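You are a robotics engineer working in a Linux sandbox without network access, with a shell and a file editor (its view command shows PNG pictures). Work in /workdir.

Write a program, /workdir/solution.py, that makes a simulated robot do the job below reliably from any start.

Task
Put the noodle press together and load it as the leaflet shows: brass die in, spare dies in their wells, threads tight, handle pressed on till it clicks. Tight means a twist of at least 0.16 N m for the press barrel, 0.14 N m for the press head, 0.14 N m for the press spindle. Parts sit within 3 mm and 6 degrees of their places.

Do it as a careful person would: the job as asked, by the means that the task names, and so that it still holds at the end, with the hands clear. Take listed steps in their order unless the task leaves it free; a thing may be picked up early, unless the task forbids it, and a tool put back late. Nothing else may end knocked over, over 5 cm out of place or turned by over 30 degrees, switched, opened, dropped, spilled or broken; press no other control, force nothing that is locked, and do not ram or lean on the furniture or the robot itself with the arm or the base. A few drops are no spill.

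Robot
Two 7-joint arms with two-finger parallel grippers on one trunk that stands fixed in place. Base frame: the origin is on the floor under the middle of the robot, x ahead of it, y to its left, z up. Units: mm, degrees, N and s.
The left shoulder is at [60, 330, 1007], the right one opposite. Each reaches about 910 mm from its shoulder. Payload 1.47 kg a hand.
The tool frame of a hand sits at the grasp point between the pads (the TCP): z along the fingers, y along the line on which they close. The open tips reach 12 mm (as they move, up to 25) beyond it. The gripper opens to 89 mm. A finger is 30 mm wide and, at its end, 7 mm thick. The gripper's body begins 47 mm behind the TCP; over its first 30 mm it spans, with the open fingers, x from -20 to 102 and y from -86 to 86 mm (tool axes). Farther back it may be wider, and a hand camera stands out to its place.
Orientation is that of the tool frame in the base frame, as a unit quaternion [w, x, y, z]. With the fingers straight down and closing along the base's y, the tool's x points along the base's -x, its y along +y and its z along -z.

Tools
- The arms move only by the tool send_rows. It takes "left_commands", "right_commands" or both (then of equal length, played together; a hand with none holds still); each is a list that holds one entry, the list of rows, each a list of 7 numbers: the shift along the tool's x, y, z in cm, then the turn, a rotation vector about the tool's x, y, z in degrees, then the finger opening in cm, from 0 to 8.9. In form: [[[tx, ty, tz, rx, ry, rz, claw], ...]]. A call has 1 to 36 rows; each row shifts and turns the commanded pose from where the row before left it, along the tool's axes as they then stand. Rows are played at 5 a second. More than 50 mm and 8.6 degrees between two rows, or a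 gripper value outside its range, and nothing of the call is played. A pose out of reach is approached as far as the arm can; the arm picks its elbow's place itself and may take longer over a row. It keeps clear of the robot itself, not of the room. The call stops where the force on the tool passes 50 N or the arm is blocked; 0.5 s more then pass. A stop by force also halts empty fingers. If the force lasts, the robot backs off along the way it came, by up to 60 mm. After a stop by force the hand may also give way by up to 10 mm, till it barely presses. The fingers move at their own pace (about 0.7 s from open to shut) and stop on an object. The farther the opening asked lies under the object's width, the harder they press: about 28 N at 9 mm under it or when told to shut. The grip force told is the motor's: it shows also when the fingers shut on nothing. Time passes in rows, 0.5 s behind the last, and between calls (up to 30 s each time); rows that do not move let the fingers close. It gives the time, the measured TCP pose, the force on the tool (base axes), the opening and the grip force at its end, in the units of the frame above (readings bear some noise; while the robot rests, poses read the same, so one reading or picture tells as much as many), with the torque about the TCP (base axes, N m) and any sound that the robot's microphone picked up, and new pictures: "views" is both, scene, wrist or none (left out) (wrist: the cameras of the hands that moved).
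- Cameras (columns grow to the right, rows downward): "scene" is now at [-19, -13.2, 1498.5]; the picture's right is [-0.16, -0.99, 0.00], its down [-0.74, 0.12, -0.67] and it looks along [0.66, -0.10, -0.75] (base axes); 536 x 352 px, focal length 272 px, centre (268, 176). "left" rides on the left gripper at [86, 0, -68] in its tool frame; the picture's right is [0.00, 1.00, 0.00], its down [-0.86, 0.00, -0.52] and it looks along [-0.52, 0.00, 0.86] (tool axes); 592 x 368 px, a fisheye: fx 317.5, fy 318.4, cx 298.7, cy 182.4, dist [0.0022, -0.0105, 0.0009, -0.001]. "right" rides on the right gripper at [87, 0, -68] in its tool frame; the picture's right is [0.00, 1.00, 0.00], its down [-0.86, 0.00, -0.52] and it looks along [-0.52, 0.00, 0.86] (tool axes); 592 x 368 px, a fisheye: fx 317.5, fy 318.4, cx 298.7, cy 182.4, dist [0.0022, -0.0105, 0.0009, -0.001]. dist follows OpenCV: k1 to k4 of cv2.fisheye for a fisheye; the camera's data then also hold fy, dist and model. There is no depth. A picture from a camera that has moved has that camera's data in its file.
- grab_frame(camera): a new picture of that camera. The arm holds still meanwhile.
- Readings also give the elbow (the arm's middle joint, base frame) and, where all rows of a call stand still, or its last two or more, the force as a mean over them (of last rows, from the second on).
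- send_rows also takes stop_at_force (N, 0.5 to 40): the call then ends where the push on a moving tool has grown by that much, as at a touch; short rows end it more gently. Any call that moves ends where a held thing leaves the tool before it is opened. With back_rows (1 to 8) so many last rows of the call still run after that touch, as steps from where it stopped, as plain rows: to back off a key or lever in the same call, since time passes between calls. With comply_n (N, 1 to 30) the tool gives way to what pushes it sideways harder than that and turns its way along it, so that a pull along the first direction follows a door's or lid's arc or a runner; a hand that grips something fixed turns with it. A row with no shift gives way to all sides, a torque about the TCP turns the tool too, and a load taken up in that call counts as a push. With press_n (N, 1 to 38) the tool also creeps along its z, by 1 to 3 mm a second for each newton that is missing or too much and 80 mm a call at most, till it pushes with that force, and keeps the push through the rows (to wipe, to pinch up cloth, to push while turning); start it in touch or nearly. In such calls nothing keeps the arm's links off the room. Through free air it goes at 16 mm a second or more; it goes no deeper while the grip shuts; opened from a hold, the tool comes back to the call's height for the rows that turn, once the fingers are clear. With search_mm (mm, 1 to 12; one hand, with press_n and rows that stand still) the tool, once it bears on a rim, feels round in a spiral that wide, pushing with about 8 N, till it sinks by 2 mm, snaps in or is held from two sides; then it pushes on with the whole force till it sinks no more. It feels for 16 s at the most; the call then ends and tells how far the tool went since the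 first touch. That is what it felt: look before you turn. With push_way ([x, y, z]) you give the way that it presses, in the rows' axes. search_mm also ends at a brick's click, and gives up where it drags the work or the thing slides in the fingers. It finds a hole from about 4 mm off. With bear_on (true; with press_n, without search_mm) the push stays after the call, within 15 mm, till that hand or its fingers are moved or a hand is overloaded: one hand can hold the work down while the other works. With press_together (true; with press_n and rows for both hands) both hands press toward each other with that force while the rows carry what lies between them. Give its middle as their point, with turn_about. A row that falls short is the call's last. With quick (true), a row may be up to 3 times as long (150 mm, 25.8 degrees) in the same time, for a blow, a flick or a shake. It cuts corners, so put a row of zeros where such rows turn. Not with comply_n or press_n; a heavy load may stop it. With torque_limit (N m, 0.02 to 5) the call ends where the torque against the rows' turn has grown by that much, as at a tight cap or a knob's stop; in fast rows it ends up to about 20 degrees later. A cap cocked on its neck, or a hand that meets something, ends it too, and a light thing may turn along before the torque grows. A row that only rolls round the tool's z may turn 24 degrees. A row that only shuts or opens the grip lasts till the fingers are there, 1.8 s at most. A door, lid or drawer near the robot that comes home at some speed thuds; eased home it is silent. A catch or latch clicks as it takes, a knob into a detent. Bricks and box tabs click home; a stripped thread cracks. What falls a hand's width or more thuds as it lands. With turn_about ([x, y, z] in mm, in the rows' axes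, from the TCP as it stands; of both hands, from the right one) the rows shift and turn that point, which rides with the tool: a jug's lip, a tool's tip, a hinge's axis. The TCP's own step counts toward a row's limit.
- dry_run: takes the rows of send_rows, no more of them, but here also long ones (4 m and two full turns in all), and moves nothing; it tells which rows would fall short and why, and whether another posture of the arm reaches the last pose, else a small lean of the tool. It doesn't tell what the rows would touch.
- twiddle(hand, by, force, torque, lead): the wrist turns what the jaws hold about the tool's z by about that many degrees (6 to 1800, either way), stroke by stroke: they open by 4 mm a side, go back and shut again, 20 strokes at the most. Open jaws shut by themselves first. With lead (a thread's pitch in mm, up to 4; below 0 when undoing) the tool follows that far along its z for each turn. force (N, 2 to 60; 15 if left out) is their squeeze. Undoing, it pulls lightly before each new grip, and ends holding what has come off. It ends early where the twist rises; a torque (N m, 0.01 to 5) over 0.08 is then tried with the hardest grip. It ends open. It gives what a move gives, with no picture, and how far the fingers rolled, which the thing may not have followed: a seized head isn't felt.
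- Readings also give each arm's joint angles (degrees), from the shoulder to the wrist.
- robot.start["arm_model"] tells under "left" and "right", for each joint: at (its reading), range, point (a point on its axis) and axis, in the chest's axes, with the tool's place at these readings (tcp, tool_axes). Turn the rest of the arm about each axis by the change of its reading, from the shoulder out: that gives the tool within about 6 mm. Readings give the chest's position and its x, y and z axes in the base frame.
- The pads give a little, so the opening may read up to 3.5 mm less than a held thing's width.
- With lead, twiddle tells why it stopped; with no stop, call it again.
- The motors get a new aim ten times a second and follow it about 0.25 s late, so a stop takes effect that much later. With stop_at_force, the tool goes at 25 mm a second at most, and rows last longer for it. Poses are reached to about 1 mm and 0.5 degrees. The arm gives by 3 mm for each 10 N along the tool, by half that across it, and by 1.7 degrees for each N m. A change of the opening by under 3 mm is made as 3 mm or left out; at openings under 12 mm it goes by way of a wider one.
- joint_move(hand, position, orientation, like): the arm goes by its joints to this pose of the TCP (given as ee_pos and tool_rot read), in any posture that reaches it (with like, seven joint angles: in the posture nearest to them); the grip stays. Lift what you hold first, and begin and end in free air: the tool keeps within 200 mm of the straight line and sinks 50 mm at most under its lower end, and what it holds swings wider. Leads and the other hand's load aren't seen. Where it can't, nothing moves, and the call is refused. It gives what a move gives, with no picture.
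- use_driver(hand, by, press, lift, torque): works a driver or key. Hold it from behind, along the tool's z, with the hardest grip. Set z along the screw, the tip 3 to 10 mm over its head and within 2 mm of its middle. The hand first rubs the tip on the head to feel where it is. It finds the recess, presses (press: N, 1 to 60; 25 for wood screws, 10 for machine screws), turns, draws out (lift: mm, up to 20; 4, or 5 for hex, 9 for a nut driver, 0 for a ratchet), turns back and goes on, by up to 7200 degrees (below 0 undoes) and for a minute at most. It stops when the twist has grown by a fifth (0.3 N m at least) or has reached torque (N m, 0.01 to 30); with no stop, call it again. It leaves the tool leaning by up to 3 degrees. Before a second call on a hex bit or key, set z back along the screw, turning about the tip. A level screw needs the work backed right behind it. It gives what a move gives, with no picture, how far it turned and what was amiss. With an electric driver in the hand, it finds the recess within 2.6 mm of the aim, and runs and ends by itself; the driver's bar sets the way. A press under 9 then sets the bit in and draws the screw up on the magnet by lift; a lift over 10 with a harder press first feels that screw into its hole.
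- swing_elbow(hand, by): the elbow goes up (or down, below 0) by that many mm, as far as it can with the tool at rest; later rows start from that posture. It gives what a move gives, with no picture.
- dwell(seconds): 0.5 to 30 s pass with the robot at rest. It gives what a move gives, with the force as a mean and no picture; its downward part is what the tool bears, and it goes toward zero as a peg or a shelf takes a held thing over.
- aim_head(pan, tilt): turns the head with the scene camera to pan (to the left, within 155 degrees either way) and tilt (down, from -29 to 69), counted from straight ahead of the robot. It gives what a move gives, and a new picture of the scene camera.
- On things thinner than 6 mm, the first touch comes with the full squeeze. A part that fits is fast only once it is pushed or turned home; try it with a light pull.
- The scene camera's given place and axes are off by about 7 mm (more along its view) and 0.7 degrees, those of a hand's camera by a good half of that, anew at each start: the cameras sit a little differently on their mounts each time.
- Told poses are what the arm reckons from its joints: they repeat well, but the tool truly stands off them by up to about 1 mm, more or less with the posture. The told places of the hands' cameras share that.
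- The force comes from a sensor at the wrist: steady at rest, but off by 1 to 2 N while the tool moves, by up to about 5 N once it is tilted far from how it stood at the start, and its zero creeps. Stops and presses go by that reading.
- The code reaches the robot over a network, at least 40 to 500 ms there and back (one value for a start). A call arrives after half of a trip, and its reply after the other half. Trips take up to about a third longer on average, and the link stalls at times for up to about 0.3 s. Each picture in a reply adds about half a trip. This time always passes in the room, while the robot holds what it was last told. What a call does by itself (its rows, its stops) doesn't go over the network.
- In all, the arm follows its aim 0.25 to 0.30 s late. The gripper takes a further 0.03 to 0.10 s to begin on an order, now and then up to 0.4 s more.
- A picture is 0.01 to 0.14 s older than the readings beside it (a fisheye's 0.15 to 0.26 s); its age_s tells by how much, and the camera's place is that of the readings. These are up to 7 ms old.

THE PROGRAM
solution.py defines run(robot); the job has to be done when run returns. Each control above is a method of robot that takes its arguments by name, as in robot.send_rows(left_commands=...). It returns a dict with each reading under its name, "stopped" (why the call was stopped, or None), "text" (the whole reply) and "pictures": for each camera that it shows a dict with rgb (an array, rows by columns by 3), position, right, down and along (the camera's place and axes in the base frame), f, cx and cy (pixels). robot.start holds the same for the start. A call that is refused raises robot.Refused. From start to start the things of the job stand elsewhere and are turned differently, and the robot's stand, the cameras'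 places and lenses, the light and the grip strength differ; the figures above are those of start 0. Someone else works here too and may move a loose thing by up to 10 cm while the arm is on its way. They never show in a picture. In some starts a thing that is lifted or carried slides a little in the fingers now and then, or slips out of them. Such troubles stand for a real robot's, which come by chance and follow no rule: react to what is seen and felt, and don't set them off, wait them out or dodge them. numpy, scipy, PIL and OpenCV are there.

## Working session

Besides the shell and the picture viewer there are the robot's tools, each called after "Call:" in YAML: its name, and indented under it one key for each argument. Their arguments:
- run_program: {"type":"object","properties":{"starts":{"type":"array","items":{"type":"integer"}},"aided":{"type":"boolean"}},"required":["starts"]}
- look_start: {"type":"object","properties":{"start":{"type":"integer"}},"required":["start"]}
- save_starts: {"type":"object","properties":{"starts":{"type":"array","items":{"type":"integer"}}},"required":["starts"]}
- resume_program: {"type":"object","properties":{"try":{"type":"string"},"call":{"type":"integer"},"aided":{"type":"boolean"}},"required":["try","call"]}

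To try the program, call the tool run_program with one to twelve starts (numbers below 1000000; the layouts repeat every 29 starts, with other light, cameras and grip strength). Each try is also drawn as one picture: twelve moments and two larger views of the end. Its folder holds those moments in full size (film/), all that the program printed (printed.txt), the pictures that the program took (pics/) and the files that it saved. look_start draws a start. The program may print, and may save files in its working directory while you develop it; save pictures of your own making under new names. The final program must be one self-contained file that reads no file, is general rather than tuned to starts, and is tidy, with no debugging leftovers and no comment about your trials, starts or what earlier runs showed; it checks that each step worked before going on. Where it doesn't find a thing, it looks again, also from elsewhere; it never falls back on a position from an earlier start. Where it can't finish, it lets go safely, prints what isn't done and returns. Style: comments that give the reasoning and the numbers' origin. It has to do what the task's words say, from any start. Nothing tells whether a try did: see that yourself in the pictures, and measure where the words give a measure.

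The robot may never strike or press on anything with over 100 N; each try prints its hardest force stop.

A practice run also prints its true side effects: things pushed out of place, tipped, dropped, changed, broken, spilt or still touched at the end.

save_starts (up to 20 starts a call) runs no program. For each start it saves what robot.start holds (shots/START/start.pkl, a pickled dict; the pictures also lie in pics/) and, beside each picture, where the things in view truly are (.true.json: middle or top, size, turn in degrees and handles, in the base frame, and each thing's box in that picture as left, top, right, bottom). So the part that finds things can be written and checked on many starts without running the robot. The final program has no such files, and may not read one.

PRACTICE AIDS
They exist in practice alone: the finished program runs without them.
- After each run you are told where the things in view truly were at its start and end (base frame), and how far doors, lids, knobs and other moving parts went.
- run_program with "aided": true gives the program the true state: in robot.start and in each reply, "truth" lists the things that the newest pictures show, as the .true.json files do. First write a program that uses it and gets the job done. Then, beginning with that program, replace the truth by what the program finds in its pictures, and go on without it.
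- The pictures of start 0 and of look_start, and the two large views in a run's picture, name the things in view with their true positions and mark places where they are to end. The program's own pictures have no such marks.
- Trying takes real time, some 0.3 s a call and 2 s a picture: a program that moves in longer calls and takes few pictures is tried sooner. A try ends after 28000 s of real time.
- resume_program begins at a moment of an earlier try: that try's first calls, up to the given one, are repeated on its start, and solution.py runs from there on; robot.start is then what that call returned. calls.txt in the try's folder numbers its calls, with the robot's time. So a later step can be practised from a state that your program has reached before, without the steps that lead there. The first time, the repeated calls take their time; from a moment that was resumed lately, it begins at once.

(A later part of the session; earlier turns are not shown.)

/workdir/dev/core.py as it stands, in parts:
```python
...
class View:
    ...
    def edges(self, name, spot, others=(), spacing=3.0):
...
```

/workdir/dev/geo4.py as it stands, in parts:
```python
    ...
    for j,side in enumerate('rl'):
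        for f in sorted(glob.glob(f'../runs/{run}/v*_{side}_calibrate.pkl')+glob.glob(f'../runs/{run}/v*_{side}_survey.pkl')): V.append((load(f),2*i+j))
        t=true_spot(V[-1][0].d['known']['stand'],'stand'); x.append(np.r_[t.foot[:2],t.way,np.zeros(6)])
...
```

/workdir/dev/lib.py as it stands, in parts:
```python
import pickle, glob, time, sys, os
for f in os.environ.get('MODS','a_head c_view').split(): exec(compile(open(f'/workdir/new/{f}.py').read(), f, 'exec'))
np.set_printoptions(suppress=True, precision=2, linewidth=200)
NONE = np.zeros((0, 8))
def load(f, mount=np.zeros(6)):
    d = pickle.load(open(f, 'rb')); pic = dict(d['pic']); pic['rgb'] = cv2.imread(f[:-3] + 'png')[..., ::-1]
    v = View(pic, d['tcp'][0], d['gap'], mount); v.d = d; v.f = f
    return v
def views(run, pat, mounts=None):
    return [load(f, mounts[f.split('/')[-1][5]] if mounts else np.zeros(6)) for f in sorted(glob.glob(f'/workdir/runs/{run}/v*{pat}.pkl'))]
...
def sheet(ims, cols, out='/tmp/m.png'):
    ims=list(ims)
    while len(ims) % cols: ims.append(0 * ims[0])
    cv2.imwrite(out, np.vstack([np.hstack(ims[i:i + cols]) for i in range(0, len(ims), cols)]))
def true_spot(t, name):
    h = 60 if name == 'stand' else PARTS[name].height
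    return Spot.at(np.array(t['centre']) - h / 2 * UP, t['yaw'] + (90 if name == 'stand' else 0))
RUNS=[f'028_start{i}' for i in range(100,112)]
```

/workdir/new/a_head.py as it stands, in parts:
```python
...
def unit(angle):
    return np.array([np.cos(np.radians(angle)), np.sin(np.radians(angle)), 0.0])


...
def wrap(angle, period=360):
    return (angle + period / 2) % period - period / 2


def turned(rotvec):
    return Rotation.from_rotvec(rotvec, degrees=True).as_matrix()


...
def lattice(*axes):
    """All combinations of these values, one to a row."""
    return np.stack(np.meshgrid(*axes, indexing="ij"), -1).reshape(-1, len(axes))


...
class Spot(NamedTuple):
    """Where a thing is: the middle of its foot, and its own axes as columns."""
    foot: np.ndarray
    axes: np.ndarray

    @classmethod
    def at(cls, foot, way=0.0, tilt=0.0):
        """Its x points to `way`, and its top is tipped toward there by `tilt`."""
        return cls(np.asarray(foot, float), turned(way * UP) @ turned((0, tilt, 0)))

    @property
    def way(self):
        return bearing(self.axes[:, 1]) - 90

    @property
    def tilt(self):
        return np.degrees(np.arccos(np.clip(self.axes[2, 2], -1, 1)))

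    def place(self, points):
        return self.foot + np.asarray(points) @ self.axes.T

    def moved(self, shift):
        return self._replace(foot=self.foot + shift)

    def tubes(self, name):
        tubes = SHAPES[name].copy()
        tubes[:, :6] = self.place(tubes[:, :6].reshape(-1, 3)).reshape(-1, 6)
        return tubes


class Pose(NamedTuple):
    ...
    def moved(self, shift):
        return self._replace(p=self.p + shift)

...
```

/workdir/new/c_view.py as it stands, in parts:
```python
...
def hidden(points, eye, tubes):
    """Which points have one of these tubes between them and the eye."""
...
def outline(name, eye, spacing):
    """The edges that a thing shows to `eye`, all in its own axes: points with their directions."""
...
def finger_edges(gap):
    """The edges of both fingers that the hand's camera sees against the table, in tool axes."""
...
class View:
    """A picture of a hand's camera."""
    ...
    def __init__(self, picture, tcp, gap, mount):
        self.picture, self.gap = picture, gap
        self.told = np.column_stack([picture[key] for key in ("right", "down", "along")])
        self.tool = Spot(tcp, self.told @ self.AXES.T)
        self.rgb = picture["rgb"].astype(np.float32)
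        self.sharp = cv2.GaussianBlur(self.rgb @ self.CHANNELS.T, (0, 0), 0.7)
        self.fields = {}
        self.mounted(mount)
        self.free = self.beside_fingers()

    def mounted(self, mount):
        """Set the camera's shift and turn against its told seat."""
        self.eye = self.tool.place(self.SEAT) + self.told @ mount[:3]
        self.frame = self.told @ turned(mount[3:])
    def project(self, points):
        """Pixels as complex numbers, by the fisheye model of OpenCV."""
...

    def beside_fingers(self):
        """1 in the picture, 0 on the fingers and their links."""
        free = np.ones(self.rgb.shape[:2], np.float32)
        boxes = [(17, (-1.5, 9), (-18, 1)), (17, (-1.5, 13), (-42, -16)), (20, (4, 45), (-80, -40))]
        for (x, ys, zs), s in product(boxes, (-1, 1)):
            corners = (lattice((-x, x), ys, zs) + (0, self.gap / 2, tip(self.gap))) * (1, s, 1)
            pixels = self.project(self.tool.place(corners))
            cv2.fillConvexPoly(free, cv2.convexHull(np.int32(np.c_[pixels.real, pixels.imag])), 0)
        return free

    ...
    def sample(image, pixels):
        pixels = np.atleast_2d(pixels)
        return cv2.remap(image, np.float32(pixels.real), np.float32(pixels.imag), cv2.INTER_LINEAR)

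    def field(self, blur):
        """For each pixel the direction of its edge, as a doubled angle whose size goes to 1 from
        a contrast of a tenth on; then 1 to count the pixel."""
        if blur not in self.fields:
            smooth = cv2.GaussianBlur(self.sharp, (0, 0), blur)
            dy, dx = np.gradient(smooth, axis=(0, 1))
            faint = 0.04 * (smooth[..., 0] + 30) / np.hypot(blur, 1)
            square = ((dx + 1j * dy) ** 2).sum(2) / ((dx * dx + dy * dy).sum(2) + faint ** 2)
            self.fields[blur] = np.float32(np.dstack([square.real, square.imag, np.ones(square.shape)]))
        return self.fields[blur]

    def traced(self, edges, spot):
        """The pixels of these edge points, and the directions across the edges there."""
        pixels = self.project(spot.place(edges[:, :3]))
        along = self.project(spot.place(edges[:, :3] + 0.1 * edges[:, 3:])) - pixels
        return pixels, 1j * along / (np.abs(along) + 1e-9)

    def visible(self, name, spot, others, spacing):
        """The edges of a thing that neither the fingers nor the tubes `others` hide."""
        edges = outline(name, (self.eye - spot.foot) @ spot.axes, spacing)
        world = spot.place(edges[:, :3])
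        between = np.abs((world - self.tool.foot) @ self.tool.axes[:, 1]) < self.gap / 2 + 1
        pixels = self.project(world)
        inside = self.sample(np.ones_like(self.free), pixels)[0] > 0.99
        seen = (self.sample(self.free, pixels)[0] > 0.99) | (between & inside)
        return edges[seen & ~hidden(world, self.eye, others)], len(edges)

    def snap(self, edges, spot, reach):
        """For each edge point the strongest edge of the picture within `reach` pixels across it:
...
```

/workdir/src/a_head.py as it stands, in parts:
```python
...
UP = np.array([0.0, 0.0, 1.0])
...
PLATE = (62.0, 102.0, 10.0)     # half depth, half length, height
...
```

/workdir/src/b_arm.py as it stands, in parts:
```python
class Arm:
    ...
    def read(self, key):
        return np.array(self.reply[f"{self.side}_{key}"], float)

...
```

View /tmp/m.png

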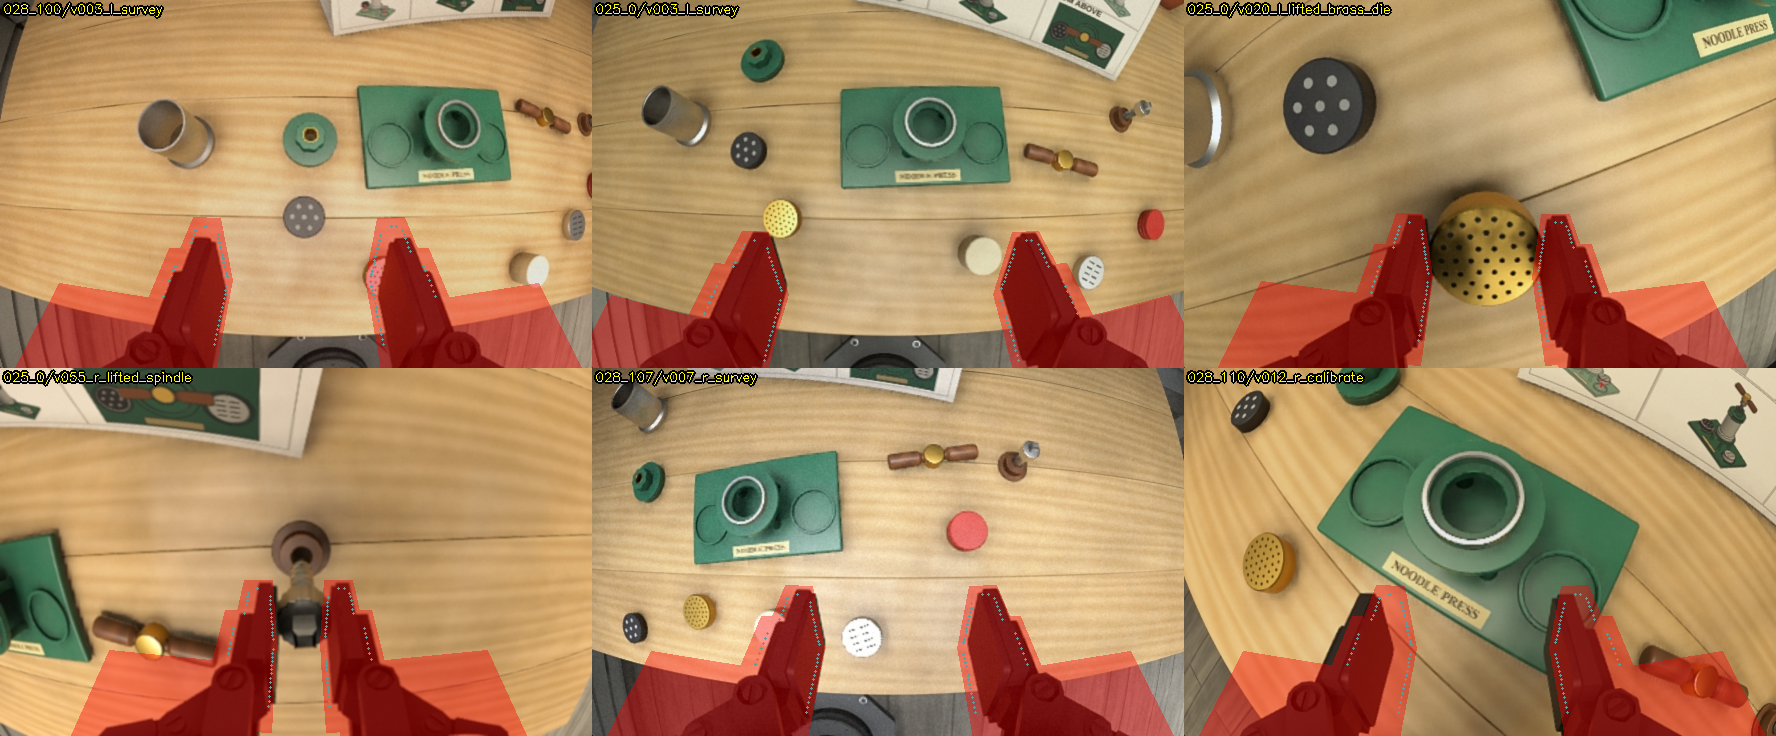

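```bash
cd /workdir; python3 - <<'EOF'
s=open('new/c_view.py').read()
s=s.replace("""        boxes = [(17, (-1.5, 9), (-18, 1)), (17, (-1.5, 13), (-42, -16)), (20, (4, 45), (-80, -40))]
""","""        boxes = [(16, (-1, 8), (-18, 0)), (16, (-1, 11), (-42, -16)), (17, (2, 22), (-58, -38)),
                 (17, (4, 45), (-85, -56))]
""")
s=s.replace("""        self.mounted(mount)
        self.free = self.beside_fingers()

    def mounted(self, mount):
        \"\"\"Set the camera's shift and turn against its told seat.\"\"\"
""","""        self.mounted(mount)

    def mounted(self, mount):
        \"\"\"Set the camera's shift and turn against its told seat.\"\"\"
        self.mask = None
""")
s=s.replace("""    def beside_fingers(self):
        \"\"\"1 in the picture, 0 on the fingers and their links.\"\"\"
        free = np.ones(self.rgb.shape[:2], np.float32)
""","""    @property
    def free(self):
        \"\"\"1 in the picture, 0 on the fingers and their links.\"\"\"
        if self.mask is not None:
            return self.mask
        self.mask = free = np.ones(self.rgb.shape[:2], np.float32)
""")
s=s.replace("""    def visible(self, name""","""    def agreement(self, edges, spot, shifts, blur, masked=True):
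        \"\"\"For each shift of a thing: the summed agreement of the picture's edge directions with
        these edges (1 along, -1 across), and how many of them are in sight.\"\"\"
        pixels, across = self.traced(edges, spot)
        world = spot.place(edges[:, :3])
        # Exact for the edges' middle, and to first order for the others against it.
        middle = world.mean(0)
        slope = np.array([self.project(world + step) - pixels for step in np.eye(3)])
        common = self.project(middle + shifts) - self.project(middle)
        field = self.field(blur) * self.free[..., None] if masked else self.field(blur)
        found = self.sample(field, pixels + common[:, None] + shifts @ (slope - slope.mean(1)[:, None]))
        double = np.complex64(across ** 2)
        return found[..., 0] @ double.real + found[..., 1] @ double.imag, found[..., 2].sum(1)

    def visible(self, name""")
open('new/c_view.py','w').write(s)
EOF
cd dev; cat > t2.py <<'EOF'
from lib import *
def fit(scene, spread, reaches):
    """scene(x) -> [(view, edges(), spot)]"""
    spread=np.array(spread,float); x=np.zeros(len(spread))
    for reach in reaches:
        found=[view.snap(edges(),spot,reach) for view,edges,spot in scene(x)]
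        def misses(x):
            return np.concatenate([((view.project(spot.place(points))-pixels)*across.conj()).real for (view,_,spot),(points,pixels,across) in zip(scene(x),found)])
        for k in range(3):
            r=misses(x); J=np.array([(misses(x+.01*e)-r)/.01 for e in np.eye(len(x))])
            w=1/(1+(4*r/reach)**2); x=x-np.linalg.solve((J*w)@J.T+np.diag(spread**-2.),(J*w)@r+x/spread**2)
    return x,misses(x)
M={}
for run in RUNS:
  for side in 'lr':
    t0=time.time()
    V=views(run,f'_{side}_survey')
    shifts=lattice(*[np.arange(-8,8.1,1)]*2,np.arange(-12,12.1,1.5))
    sc=sum(v.agreement(finger_edges(v.gap)[::3],v.tool,-shifts@v.told.T,2,False)[0] for v in V)/len(finger_edges(60)[::3])/len(V)
    m0=np.r_[shifts[sc.argmax()],0,0,0]
    def scene(x):
        for v in V: v.mounted(m0+np.r_[x,0,0,0])
        return [(v,lambda v=v:finger_edges(v.gap),v.tool) for v in V]
    x,r=fit(scene,[5,5,5],(5,3,2))
    m=m0+np.r_[x,0,0,0]; M[run,side]=m
    print(run,side,m0[:3],round(sc.max(),2),m[:3],np.median(np.abs(r)).round(2),len(r),round(time.time()-t0,1))
pickle.dump(M,open('m0.pkl','wb'))
EOF
python3 t2.py
```

```text
028_start100 l [-1.  -3.   7.5] 0.95 [-1.17 -2.88  7.53] 0.15 940 0.1
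028_start100 r [0.  1.  1.5] 0.95 [0.43 1.48 0.99] 0.24 952 0.1
028_start101 l [1. 1. 0.] 0.97 [ 0.92  1.19 -0.68] 0.16 952 0.1
028_start101 r [2. 2. 3.] 0.97 [1.76 2.85 2.17] 0.23 952 0.1
028_start102 l [ 0. -2.  6.] 0.96 [-0.19 -1.78  5.37] 0.14 952 0.1
028_start102 r [-3. -1. -6.] 0.96 [-3.19 -0.4  -6.77] 0.29 952 0.1
028_start103 l [3.  1.  1.5] 0.94 [3.94 1.12 2.06] 0.16 952 0.1
028_start103 r [0.  2.  4.5] 0.97 [0.11 2.34 4.05] 0.24 952 0.1
028_start104 l [-3.  1. -6.] 0.97 [-3.62  1.68 -6.71] 0.23 952 0.1
028_start104 r [3.  0.  1.5] 0.97 [3.48 0.52 0.97] 0.16 952 0.1
028_start105 l [ 5.  -1.   4.5] 0.96 [ 5.32 -0.8   4.44] 0.21 951 0.1
028_start105 r [ 0.  -2.  -1.5] 0.97 [-0.04 -1.82 -1.3 ] 0.25 952 0.1
028_start106 l [ 0.  -3.   1.5] 0.94 [-0.44 -3.35  1.93] 0.25 952 0.1
028_start106 r [-3.   2.  -4.5] 0.95 [-3.52  2.32 -4.29] 0.29 952 0.1
028_start107 l [-3.  0.  0.] 0.96 [-3.67 -0.3  -0.16] 0.14 952 0.1
028_start107 r [-2.   2.  -1.5] 0.97 [-2.27  1.85 -1.37] 0.15 952 0.1
028_start108 l [1.  2.  7.5] 0.94 [1.48 2.48 5.62] 0.28 952 0.1
028_start108 r [-2.  1.  0.] 0.96 [-1.86  0.7   0.05] 0.21 951 0.1
028_start109 l [1.  1.  7.5] 0.95 [0.86 1.17 7.06] 0.19 952 0.1
028_start109 r [-3.  -2.  -1.5] 0.96 [-3.47 -1.86 -1.5 ] 0.14 950 0.1
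028_start110 l [ 2.   3.  -1.5] 0.97 [ 2.05  2.97 -0.98] 0.36 952 0.1
028_start110 r [6. 1. 6.] 0.95 [6.1  1.08 5.68] 0.22 952 0.1
028_start111 l [-2.  -2.   1.5] 0.96 [-2.24 -1.14  1.35] 0.32 952 0.1
028_start111 r [ 4. -3.  3.] 0.95 [ 3.82 -2.72  3.34] 0.33 951 0.1
```

```bash
cd /workdir; cat > new/d_eyes.py <<'EOF'

def fit(scene, spread, reaches=(5, 3, 2)):
    """The numbers x, within about `spread` of zero, that lay models on the pictures' edges.
    `scene(x)` lists (view, function that gives the edges, spot)."""
    spread = np.array(spread, float)
    x = np.zeros(len(spread))
    for reach in reaches:
        found = [view.snap(edges(), spot, reach) for view, edges, spot in scene(x)]

        def misses(x):
            return np.concatenate([((view.project(spot.place(points)) - pixels) * across.conj()).real
                                   for (view, _, spot), (points, pixels, across) in zip(scene(x), found)])

        for _ in range(3):      # Gauss-Newton with Cauchy's weights, which ignore wrong edges
            miss = misses(x)
            slope = np.array([(misses(x + 0.01 * step) - miss) / 0.01 for step in np.eye(len(x))])
            weighted = slope / (1 + (4 * miss / reach) ** 2)
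            x = x - np.linalg.solve(weighted @ slope.T + np.diag(spread ** -2),
                                    weighted @ miss + x / spread ** 2)
    return x


def refine(views, name, spot, others, spread, basis=np.eye(3), reaches=(5, 3, 2)):
    """A thing's spot, fitted by shifts along and turns about the columns of `basis`; `spread`
    tells how far each of these six is to be expected."""
    free, middle = np.flatnonzero(spread), SHAPES[name][:, [2, 5]].mean() * UP

    def placed(x):
        step = np.zeros(6)
        step[free] = x
        axes = turned(basis @ step[3:]) @ spot.axes
        return Spot(spot.place(middle) + basis @ step[:3] - axes @ middle, axes)

    def scene(x):
        at = placed(x)
        return [(view, lambda view=view: view.visible(name, at, others, 1.5)[0], at) for view in views]

    return placed(fit(scene, np.array(spread)[free], reaches))


def likeness(views, name, spot, others, shifts=np.zeros((1, 3)), blur=1.0, spacing=3.0):
    """For each shift: how well the pictures show the thing there (up to 1), and how many
    pictures' worth of it is in sight."""
    total, count, whole = np.zeros(len(shifts)), np.zeros(len(shifts)), 1
    for view in views:
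        if len(shifts) < 2:
            edges, whole = view.visible(name, spot, others, spacing)
        else:
            edges = outline(name, (view.eye - spot.foot) @ spot.axes, spacing)
            whole, edges = len(edges), edges[~hidden(spot.place(edges[:, :3]), view.eye, others)]
        if len(edges):
            agree, seen = view.agreement(edges, spot, shifts, blur, masked=len(shifts) > 1)
            total, count = total + agree / whole, count + seen / whole
    return total / (count + 0.15), count    # the 0.15 keeps a mere sliver from scoring
EOF
cd dev; sed -i "s/'a_head c_view'/'a_head c_view d_eyes'/" lib.py; cat > t3.py <<'EOF'
from lib import *
M=pickle.load(open('m0.pkl','rb'))
XS,YS=np.arange(400,1100,3.),np.arange(-600,600,3.)
ims=[]
for run in RUNS:
    V=views(run,'_survey',{s:M[run,s] for s in 'lr'})
    G=lattice(XS,YS,[735+5]).reshape(len(XS),len(YS),3)
    S=[];W=[]
    for v in V:
        px=v.project(G); rgb=v.sample(v.rgb,px); ok=v.sample(v.free,px)>.99
        wood=np.median(rgb[ok],0); S.append(np.where(ok[...,None],np.log((rgb+15)/(wood+15)),np.nan))
    import warnings; warnings.simplefilter('ignore')
    med=np.nanmedian(S,0)
    green=med[...,1]-med[...,0]; white=med[...,2]-med[...,0]
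    im=np.hstack([np.nan_to_num(np.exp(med)[...,::-1]*128),np.nan_to_num(np.dstack([white*400,green*300,0*green]))])
    ims.append(np.uint8(np.clip(im,0,255))[::-1,::-1])
sheet(ims,2)
EOF
python3 t3.py
```

```text
(no output)
```

View /tmp/m.png

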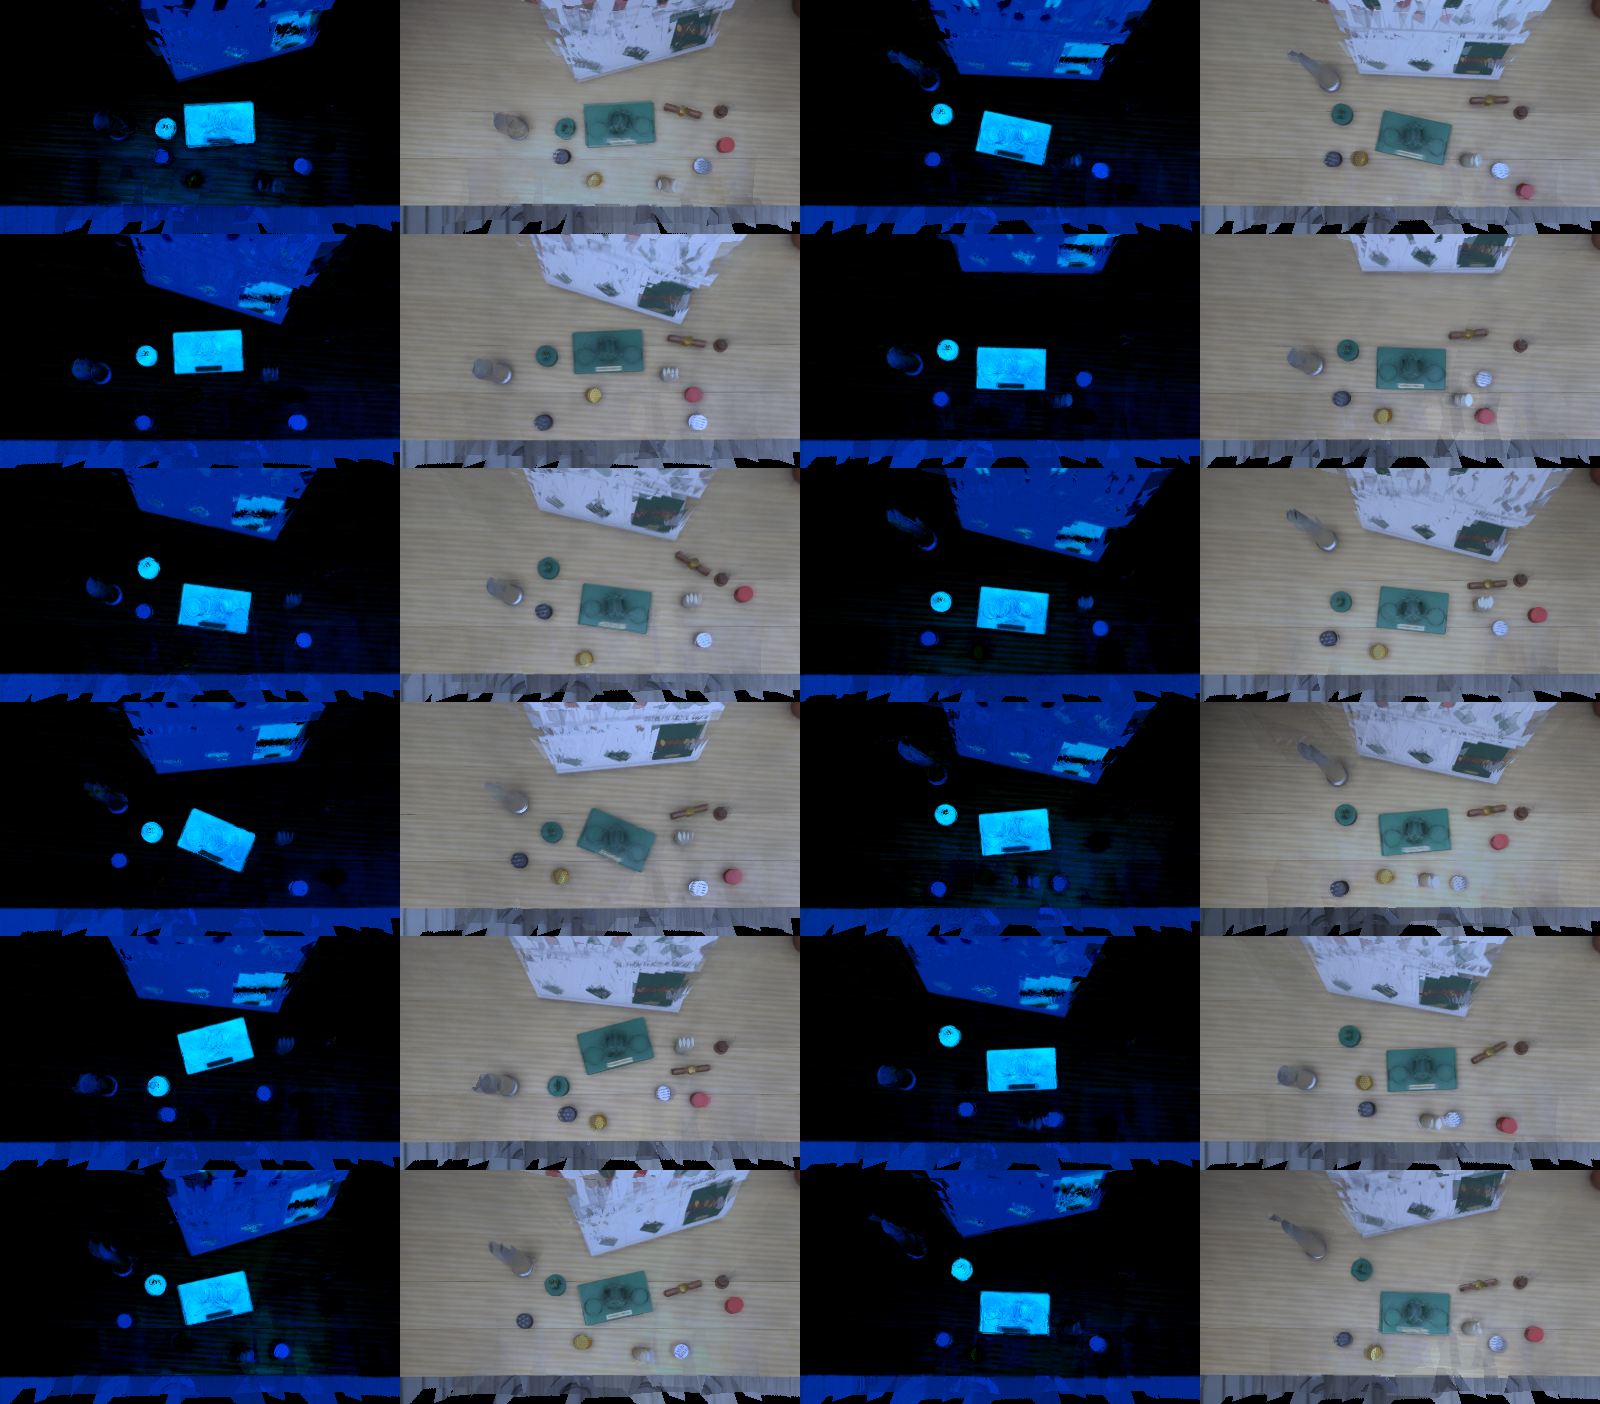

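```bash
cd /workdir; python3 - <<'EOF'
s=open('new/c_view.py').read()
s=s.replace("""    def field(self, blur):""","""    def tints(self, points):
        \"\"\"Colours at these points as logarithms against the table's wood, which fills most of the
        picture; that takes out the light and the camera's cast.  Unseen ones are masked.\"\"\"
        pixels = self.project(points)
        wood = np.median(self.rgb[:240:4, 60:-60:4].reshape(-1, 3), axis=0)
        tints = np.log((self.sample(self.rgb, pixels) + 15) / (wood + 15))
        return np.ma.array(tints, mask=np.dstack([self.sample(self.free, pixels) < 0.99] * 3))

    def field(self, blur):""")
open('new/c_view.py','w').write(s)
EOF
cat >> new/d_eyes.py <<'EOF'


def stamp(image, cell, pattern, ways):
    """Where on a map, and turned to which of `ways`, a pattern fits best: (score, row, column, way).
    The pattern is a sum of boxes (middle x, half x, half y, weight)."""
    size = int(max(np.hypot(abs(x) + dx, dy) for x, dx, dy, _ in pattern) / cell)
    around = lattice(*[np.arange(-size, size + 1) * cell] * 2, [0])
    best = []
    for way in ways:
        x, y, _ = (around @ turned(way * UP)).T
        kernel = sum(weight * ((np.abs(x - middle) < dx) & (np.abs(y) < dy))
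                     for middle, dx, dy, weight in pattern).reshape(2 * size + 1, -1)
        scores = cv2.filter2D(np.float32(image), -1, kernel / kernel[kernel > 0].sum(),
                              borderType=cv2.BORDER_CONSTANT)
        best.append((scores.max(), *np.unravel_index(scores.argmax(), scores.shape), way))
    return max(best)
EOF
cd dev; cat > t3.py <<'EOF'
from lib import *
M=pickle.load(open('m0.pkl','rb'))
XS,YS=np.arange(400,1100,3.),np.arange(-600,600,3.)
OUT={}
for run in RUNS:
    t0=time.time()
    V=views(run,'_survey',{s:M[run,s] for s in 'lr'})
    G=lattice(XS,YS,[735+5]).reshape(len(XS),len(YS),3)
    med=np.ma.median(np.ma.stack([v.tints(G) for v in V]),0).filled(0)
    green=med[...,1]-med[...,0]>.35; white=med[...,2]-med[...,0]>.15
    s,i,j,way=stamp(green,3,[(0,PLATE[0]+12,PLATE[1]+12,-1),(0,*PLATE[:2],2),(*LABEL,-2)],range(-180,180,3))
    K=V[0].d['known']; T=true_spot(V[-1].d['truth'].get('stand') or K['stand'],'stand')
    st=Spot.at((XS[i],YS[j],735),way)
    st2=refine(V,'stand',st,NONE,[5,5,0,0,0,3])
    s2,i,j,w2=stamp(white,3,[(15,15,210,1),(-15,15,210,-1)],range(-45,46))
    L=V[-1].d['known'].get('leaflet')
    lw=L['yaw']+90; lp=np.array(L['centre'])-96.5*unit(lw)
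    print(run,round(s,2),st.foot-T.foot,round(wrap(st.way-T.way),1),st2.foot-T.foot,round(wrap(st2.way-T.way),2),np.round(likeness(V,'stand',st2,NONE),2).ravel(),'leaf',round(s2,2),(np.array([XS[i],YS[j]])-lp[:2]),round(w2-lw),round(time.time()-t0,1))
    # calibration
    for side in 'rl':
        C=views(run,f'_{side}_calibrate',{side:M[run,side]})
        Ts=[true_spot(v.d['known']['stand'],'stand') for v in C]
        if np.linalg.norm(Ts[-1].foot-T.foot)>1:
            print('  moved',[np.round(t.foot-T.foot)[:2] for t in Ts], [likeness([v],'stand',st2,NONE)[0].round(2) for v in C]); continue
        m0=M[run,side]
        def scene(x):
            at=Spot.at(st2.foot+x[6:9],st2.way+x[9])
            for v in C: v.mounted(m0+x[:6])
            return [(v,lambda v=v:v.visible('stand',at,NONE,2)[0],at) for v in C]+[(v,lambda v=v:finger_edges(v.gap),v.tool) for v in C]
        x=fit(scene,[3,3,3,.5,.5,.5,3,3,3,1],(6,4,2.5,2))
        at=scene(x)[0][2]; OUT[run,side]=m0+x[:6]
        print('  ',side,x[:6],at.foot-T.foot,round(wrap(at.way-T.way),2),np.array([likeness([v],'stand',at,NONE)[0][0] for v in C]),round(time.time()-t0,1))
pickle.dump(OUT,open('m1.pkl','wb'))
EOF
python3 t3.py
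```

```text
028_start100 0.94 [6. 2. 0.] 0.0 [4.78 1.99 0.  ] -0.26 [0.58 7.87] leaf 0.96 [-507.79  -56.02] -15 1.2
   r [-1.21 -1.26  0.5  -0.73  0.38 -0.57] [ 0.1   0.52 -0.11] 0.44 [0.72 0.68 0.68 0.71 0.71 0.7 ] 1.6
   l [ 0.84  0.2  -0.11  0.13 -0.38  0.16] [ 1.64  0.52 -1.31] -0.01 [0.61 0.59 0.59 0.65 0.55 0.57] 2.0
028_start101 0.95 [2. 1. 0.] 0.0 [-0.08  0.57  0.  ] -0.1 [0.7  7.79] leaf 0.95 [-3.56 -3.37] -1 1.2
   r [-0.59  0.17 -0.06  0.07  0.19 -0.29] [-0.13  0.07 -0.26] 0.02 [0.71 0.64 0.71 0.7  0.71 0.7 ] 1.5
   l [-0.21  0.22 -0.12  0.1   0.04 -0.21] [-0.04 -0.35  0.65] -0.01 [0.61 0.7  0.69 0.71 0.71 0.7 ] 1.8
028_start102 0.96 [3. 0. 0.] 1.0 [0.8 1.3 0. ] 0.53 [0.69 7.99] leaf 0.98 [ 2.28 13.79] 0 1.1
   r [-0.41 -0.68  0.1  -0.34  0.28  0.29] [-0.22  0.11 -0.52] 0.34 [0.69 0.63 0.7  0.66 0.7  0.7 ] 1.5
   l [-0.09  0.21 -0.19  0.09  0.11  0.13] [0.45 0.44 0.29] 0.34 [0.59 0.7  0.7  0.69 0.69 0.69] 1.8Traceback (most recent call last):
  File "/workdir/dev/t3.py", line 17, in <module>
    lw=L['yaw']+90; lp=np.array(L['centre'])-96.5*unit(lw)
       ~^^^^^^^
TypeError: 'NoneType' object is not subscriptable
```

```bash
cd /workdir; python3 - <<'EOF'
s=open('new/d_eyes.py').read()
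s=s.replace('''def fit(scene, spread, reaches=(5, 3, 2)):
    """The numbers x, within about `spread` of zero, that lay models on the pictures' edges.
    `scene(x)` lists (view, function that gives the edges, spot)."""
''','''def fit(scene, spread, reaches, found=None):
    """The numbers x, within about `spread` of zero, that lay models on the pictures' edges.
    `scene(x)` lists (view, function that gives the edges, spot).  Each round pairs the edges
    anew within its reach, but the first one may be given its pairs."""
''')
s=s.replace('''        found = [view.snap(edges(), spot, reach) for view, edges, spot in scene(x)]
''','''        found = found or [view.snap(edges(), spot, reach) for view, edges, spot in scene(x)]
''')
s=s.replace('''                                    weighted @ miss + x / spread ** 2)
''','''                                    weighted @ miss + x / spread ** 2)
        found = None
''')
open('new/d_eyes.py','w').write(s)
EOF
cd dev; cat > t3.py <<'EOF'
from lib import *
M=pickle.load(open('m0.pkl','rb'))
XS,YS=np.arange(400,1100,3.),np.arange(-600,600,3.)
OUT={}
def track(V,name,spot,others,span,spread):
    shifts=lattice(*[np.arange(-span,span+.1,1.5)]*2,[0])
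    spot=spot.moved(shifts[likeness(V,name,spot,others,shifts,1.5)[0].argmax()])
    return refine(V,name,spot,others,spread,reaches=(4,2.5,2))
for run in RUNS:
    t0=time.time()
    V=views(run,'_survey',{s:M[run,s] for s in 'lr'})
    G=lattice(XS,YS,[735+5]).reshape(len(XS),len(YS),3)
    med=np.ma.median(np.ma.stack([v.tints(G) for v in V]),0)
    green=(med[...,1]-med[...,0]>.35).filled(0); white=np.sign(med[...,2]-med[...,0]-.15).filled(0)
    s,i,j,way=stamp(green,3,[(0,PLATE[0]+12,PLATE[1]+12,-1),(0,*PLATE[:2],2),(*LABEL,-2)],range(-180,180,3))
    K=V[0].d['known']; T=true_spot(V[-1].d['truth'].get('stand') or K['stand'],'stand')
    st=Spot.at((XS[i],YS[j],735),way)
    st2=refine(V,'stand',st,NONE,[5,5,0,0,0,3])
    s2,i,j,w2=stamp(white,3,[(15,15,210,1),(-15,15,210,-1)],range(-45,46))
    print(run,round(s,2),st2.foot-T.foot,round(wrap(st2.way-T.way),2),np.round(likeness(V,'stand',st2,NONE),2).ravel(),'leaf',round(s2,2),np.array([XS[i],YS[j],0])+96.5*unit(w2),round(w2-90),round(time.time()-t0,1))
    # calibration
    for side in 'rl':
        C=views(run,f'_{side}_calibrate',{side:M[run,side]})
        Ts=[true_spot(v.d['known']['stand'],'stand') for v in C]
        s0=st2
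        if np.linalg.norm(Ts[-1].foot-T.foot)>1:
            print('  moved',[np.round(t.foot-T.foot)[:2] for t in Ts], np.array([likeness([v],'stand',track([v],'stand',st2,NONE,12,[3,3,3,0,0,1]),NONE)[0][0] for v in C]))
            if side=='r': continue
            s0=T=Ts[-1]
        m0=M[run,side]
        own=[track([v],'stand',s0,NONE,12,[3,3,3,0,0,1]) for v in C]
        def scene(x):
            at=Spot.at(s0.foot+x[6:9],s0.way+x[9])
            for v in C: v.mounted(m0+x[:6])
            return [(v,lambda v=v:v.visible('stand',at,NONE,2)[0],at) for v in C]+[(v,lambda v=v:finger_edges(v.gap),v.tool) for v in C]
        found=[v.snap(v.visible('stand',o,NONE,2)[0],o,2) for v,o in zip(C,own)]+[v.snap(finger_edges(v.gap),v.tool,2) for v in C]
        x=fit(scene,[3,3,3,.5,.5,.5,5,5,5,1],(12,3,2,2),found)
        at=scene(x)[0][2]; OUT[run,side]=m0+x[:6]
        print('  ',side,x[:6],at.foot-T.foot,round(wrap(at.way-T.way),2),np.array([likeness([v],'stand',at,NONE)[0][0] for v in C]),np.abs([track([v],'stand',at,NONE,6,[3,3,0,0,0,1]).foot-at.foot for v in C]).max().round(2),round(time.time()-t0,1))
pickle.dump(OUT,open('m1.pkl','wb'))
EOF
python3 t3.py
```

```text
028_start100 0.94 [4.78 1.99 0.  ] -0.26 [0.58 7.87] leaf 1.91 [1000.21 -110.02    0.  ] -75 1.2
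   r [-1.21 -1.32  0.52 -0.76  0.38 -0.57] [-0.01  0.49 -0.05] 0.46 [0.72 0.68 0.68 0.7  0.71 0.7 ] 0.34 1.9
   l [ 0.25  0.34 -0.29  0.14 -0.19 -0.14] [0.05 0.11 0.09] 0.42 [0.62 0.72 0.7  0.72 0.69 0.69] 0.42 2.6
028_start101 0.95 [-0.08  0.57  0.  ] -0.1 [0.7  7.79] leaf 1.89 [964.37 -98.05   0.  ] -93 1.1
   r [-0.58  0.17 -0.05  0.07  0.19 -0.29] [-0.14  0.06 -0.26] 0.02 [0.71 0.64 0.71 0.7  0.71 0.7 ] 0.24 1.7
   l [-0.21  0.22 -0.13  0.09  0.04 -0.21] [-0.04 -0.35  0.65] -0.01 [0.61 0.7  0.69 0.71 0.71 0.7 ] 0.37 2.4
028_start102 0.96 [0.8 1.3 0. ] 0.53 [0.69 7.99] leaf 1.96 [984.28 -61.21   0.  ] -107 1.1
   r [-0.41 -0.69  0.1  -0.34  0.28  0.29] [-0.22  0.1  -0.53] 0.34 [0.69 0.63 0.7  0.66 0.7  0.7 ] 0.49 1.7
   l [-0.09  0.21 -0.19  0.09  0.11  0.13] [0.44 0.44 0.29] 0.34 [0.59 0.7  0.7  0.68 0.69 0.69] 0.59 2.3
028_start103 0.95 [0.9  0.59 0.  ] 0.41 [0.69 7.82] leaf 1.91 [1078.5  -99.     0. ] -90 1.0
   r [-0.12 -0.76  0.3  -0.4   0.12  0.16] [ 0.34 -1.19 -0.63] 0.35 [0.73 0.65 0.73 0.69 0.72 0.72] 0.32 1.6
   l [-1.2   0.37 -0.26  0.2   0.52 -0.17] [-0.27  0.27 -1.27] 0.56 [0.6  0.71 0.71 0.72 0.72 0.7 ] 0.28 2.1
028_start104 0.94 [ 0.79 -0.55  0.  ] -0.58 [0.68 7.74] leaf 1.93 [1022.03  -42.71    0.  ] -103 0.9
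  moved [array([0., 0.]), array([0., 0.]), array([0., 0.]), array([-56.,  -5.]), array([-56.,  -5.]), array([-56.,  -5.])] [0.7  0.65 0.7  0.02 0.08 0.05]
  moved [array([-56.,  -5.]), array([-56.,  -5.]), array([-56.,  -5.]), array([-56.,  -5.]), array([-56.,  -5.]), array([-56.,  -5.])] [0.11 0.   0.05 0.04 0.08 0.06]
   l [ 0.23 -0.54  0.07 -0.28 -0.03  0.22] [-0.06 -0.25  0.3 ] 0.18 [0.62 0.68 0.69 0.69 0.71 0.7 ] 0.35 1.9
028_start105 0.96 [-1.02  2.91  0.  ] -0.22 [0.69 7.75] leaf 1.93 [ 961.63 -110.35    0.  ] -104 1.0
   r [ 0.1   0.43 -0.23  0.19  0.07  0.31] [ 0.14 -0.29 -0.28] -0.24 [0.71 0.66 0.7  0.7  0.71 0.69] 0.26 1.5
   l [-1.26  0.31 -0.3   0.13  0.56 -0.18] [-0.11  0.23 -0.26] -0.19 [0.59 0.69 0.69 0.71 0.7  0.68] 0.3 2.1
028_start106 0.95 [0.93 0.74 0.  ] 0.55 [0.65 7.75] leaf 1.91 [1000.13  -75.59    0.  ] -85 1.0
   r [-0.37 -0.45  0.03 -0.22  0.22  0.21] [-0.82  1.45  0.28] 0.59 [0.69 0.62 0.7  0.67 0.7  0.71] 0.58 1.5
   l [ 0.39 -0.16  0.06 -0.04 -0.08  0.28] [-0.49  0.14 -0.12] 0.49 [0.63 0.7  0.72 0.7  0.72 0.72] 0.22 2.1
028_start107 0.94 [0.9  0.46 0.  ] 0.5 [0.71 7.9 ] leaf 1.9 [ 989.39 -107.06    0.  ] -102 1.0
   r [-0.47 -0.69  0.34 -0.33  0.25  0.08] [-0.21 -0.99 -2.57] -0.12 [0.72 0.65 0.65 0.69 0.71 0.66] 1.12 1.6
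   l [-0.14  0.07 -0.19 -0.02  0.11  0.08] [-1.26 -0.23  0.08] -0.09 [0.63 0.71 0.68 0.69 0.7  0.68] 0.9 2.2
028_start108 0.95 [3.66 0.14 0.  ] -0.18 [0.72 8.  ] leaf 1.93 [987.97 -37.09   0.  ] -96 1.0
  moved [array([0., 0.]), array([0., 0.]), array([0., 0.]), array([-3., 59.]), array([-3., 59.]), array([-3., 59.])] [0.71 0.67 0.71 0.13 0.27 0.17]
  moved [array([-3., 59.]), array([-3., 59.]), array([-3., 59.]), array([-3., 59.]), array([-3., 59.]), array([-3., 59.])] [0.13 0.16 0.13 0.12 0.16 0.15]
   l [ 0.25 -0.38  0.06 -0.21  0.01  0.37] [ 0.41 -0.1   0.22] 0.5 [0.6  0.68 0.68 0.7  0.68 0.67] 0.35 2.0
028_start109 0.96 [ 0.45 -0.95  0.  ] 0.29 [0.7 7.7] leaf 1.91 [990.03  -1.76   0.  ] -100 1.0
   r [ 0.42  0.16 -0.19  0.04 -0.16  0.09] [ 0.19  0.15 -0.26] 0.39 [0.7  0.65 0.7  0.68 0.7  0.7 ] 0.41 1.5
   l [ 0.61  0.05 -0.14 -0.03 -0.29  0.05] [ 0.33 -0.11  0.38] 0.25 [0.61 0.71 0.71 0.71 0.71 0.71] 0.58 2.1
028_start110 0.96 [ 1.11 -0.41  0.  ] -0.88 [0.65 7.9 ] leaf 1.9 [ 993.28 -154.79    0.  ] -73 1.0
   r [ 1.11 -0.05  0.18 -0.03 -0.54  0.04] [ 0.61 -0.13  0.87] -0.48 [0.71 0.68 0.7  0.72 0.73 0.71] 0.49 1.6
   l [-1.17 -0.45 -0.04 -0.25  0.65  0.24] [-0.57  0.24  0.  ] -0.4 [0.61 0.72 0.71 0.73 0.73 0.68] 0.48 2.1
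028_start111 0.93 [-0.02  1.36  0.  ] -1.32 [0.61 7.73] leaf 1.86 [1034.39  -75.94    0.  ] -78 1.0
   r [-1.66 -0.59  0.14 -0.43  0.66 -0.42] [-0.74 -1.11 -1.76] -0.46 [0.71 0.65 0.7  0.69 0.7  0.69] 0.5 1.5
   l [-0.68  0.31 -0.05  0.22  0.16 -0.46] [-0.25 -1.1  -0.59] -0.42 [0.63 0.71 0.71 0.73 0.72 0.69] 0.55 2.1
```

```bash
cd /workdir/dev; cat > t4.py <<'EOF'
from lib import *
M=pickle.load(open('m0.pkl','rb'))
GAM=float(sys.argv[1]); BIAS=float(sys.argv[2]); ZS=float(sys.argv[3])
def track(V,name,spot,others,span,spread):
    shifts=lattice(*[np.arange(-span,span+.1,1.5)]*2,[0])
    spot=spot.moved(shifts[likeness(V,name,spot,others,shifts,1.5)[0].argmax()])
    return refine(V,name,spot,others,spread,reaches=(4,2.5,2))
_snap=View.snap
def snap(self,edges,spot,reach):
    p,px,n=_snap(self,edges,spot,reach)
    if not len(p): return p,px,n
    pol=(self.sample(self.sharp,px+1.5*n)-self.sample(self.sharp,px-1.5*n))[0,:,0]/(self.sample(self.sharp,px)[0,:,0]+30)
    return p,px+n*np.tanh(pol*2)*self.bias,n
View.snap=snap; View.bias=0
res=[]
for run in RUNS:
    for side in 'rl':
        C=views(run,f'_{side}_calibrate',{side:M[run,side]})
        Ts=[true_spot(v.d['known']['stand'],'stand') for v in C]
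        if np.linalg.norm(Ts[-1].foot-Ts[0].foot)>1: continue
        for v in C:
            v.bias=BIAS
            v.sharp=cv2.GaussianBlur((160*(v.rgb/160)**GAM)@v.CHANNELS.T,(0,0),.7)
        s0=T=Ts[-1]; m0=M[run,side]
        own=[track([v],'stand',s0,NONE,12,[3,3,3,0,0,1]) for v in C]
        def scene(x):
            at=Spot.at(s0.foot+x[6:9],s0.way+x[9])
            for v in C: v.mounted(m0+x[:6])
            return [(v,lambda v=v:v.visible('stand',at,NONE,2)[0],at) for v in C]+[(v,lambda v=v:finger_edges(v.gap),v.tool) for v in C]
        found=[v.snap(v.visible('stand',o,NONE,2)[0],o,2) for v,o in zip(C,own)]+[v.snap(finger_edges(v.gap),v.tool,2) for v in C]
        x=fit(scene,[3,3,3,.5,.5,.5,5,5,ZS,1],(12,3,2,2),found)
        at=scene(x)[0][2]
        res.append([*(at.foot-T.foot),np.abs([refine([v],'stand',at,NONE,[3,3,0,0,0,1],reaches=(3,2)).foot-at.foot for v in C]).max()])
res=np.array(res); print(sys.argv[1:],'mean',res.mean(0),'std',res.std(0),'max',np.abs(res).max(0),'z',res[:,2].round(1))
EOF
(python3 t4.py 1 0 5; python3 t4.py 2 0 5;  python3 t4.py 1.5 0 5) & (python3 t4.py 1 0.3 5; python3 t4.py 1 0 0.01; python3 t4.py 0.6 0 5); wait
```

```text
['1', '0', '5'] mean [-0.12 -0.1  -0.25  0.44] std [0.44 0.59 0.77 0.19] max [1.26 1.45 2.56 1.  ] z [-0.1  0.1 -0.3  0.6 -0.5  0.3 -0.6 -1.3  0.3 -0.3 -0.3  0.3 -0.1 -2.6  0.1  0.2 -0.3  0.4  0.9  0.  -1.8 -0.6]
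['1', '0.3', '5'] mean [-0.19 -0.13  0.18  0.44] std [0.44 0.6  0.76 0.16] max [1.31 1.43 2.11 0.81] z [ 0.4  0.5  0.2  1.  -0.1  0.6 -0.2 -0.9  0.7  0.1  0.1  0.7  0.3 -2.1  0.7  0.6  0.1  0.8  1.4  0.4 -1.3 -0. ]
['1', '0', '0.01'] mean [-0.12 -0.1  -0.    0.48] std [0.44 0.59 0.01 0.24] max [1.26 1.46 0.02 1.39] z [-0.  0. -0.  0. -0.  0. -0. -0.  0. -0. -0.  0. -0. -0.  0.  0. -0.  0.  0.  0. -0. -0.]
['2', '0', '5'] mean [-0.16 -0.14  0.28  0.5 ] std [0.44 0.58 0.78 0.15] max [1.27 1.35 2.11 0.81] z [ 0.4  0.5  0.2  1.1  0.1  0.8 -0.1 -0.7  1.   0.1  0.4  0.9  0.3 -2.1  0.7  0.8  0.2  0.9  1.4  0.5 -1.2 -0. ]
['0.6', '0', '5'] mean [-0.11 -0.09 -0.48  0.42] std [0.45 0.6  0.76 0.21] max [1.28 1.47 2.77 1.05] z [-0.2 -0.1 -0.5  0.4 -0.8  0.  -0.8 -1.5 -0.  -0.5 -0.6  0.  -0.3 -2.8 -0.2 -0.  -0.5  0.1  0.6 -0.2 -2.  -0.8]
['1.5', '0', '5'] mean [-0.14 -0.12  0.03  0.46] std [0.44 0.59 0.77 0.17] max [1.25 1.4  2.32 0.88] z [ 0.2  0.3 -0.   0.9 -0.2  0.6 -0.4 -1.   0.7 -0.1  0.1  0.6  0.1 -2.3  0.4  0.5  0.   0.7  1.1  0.2 -1.5 -0.3]
```

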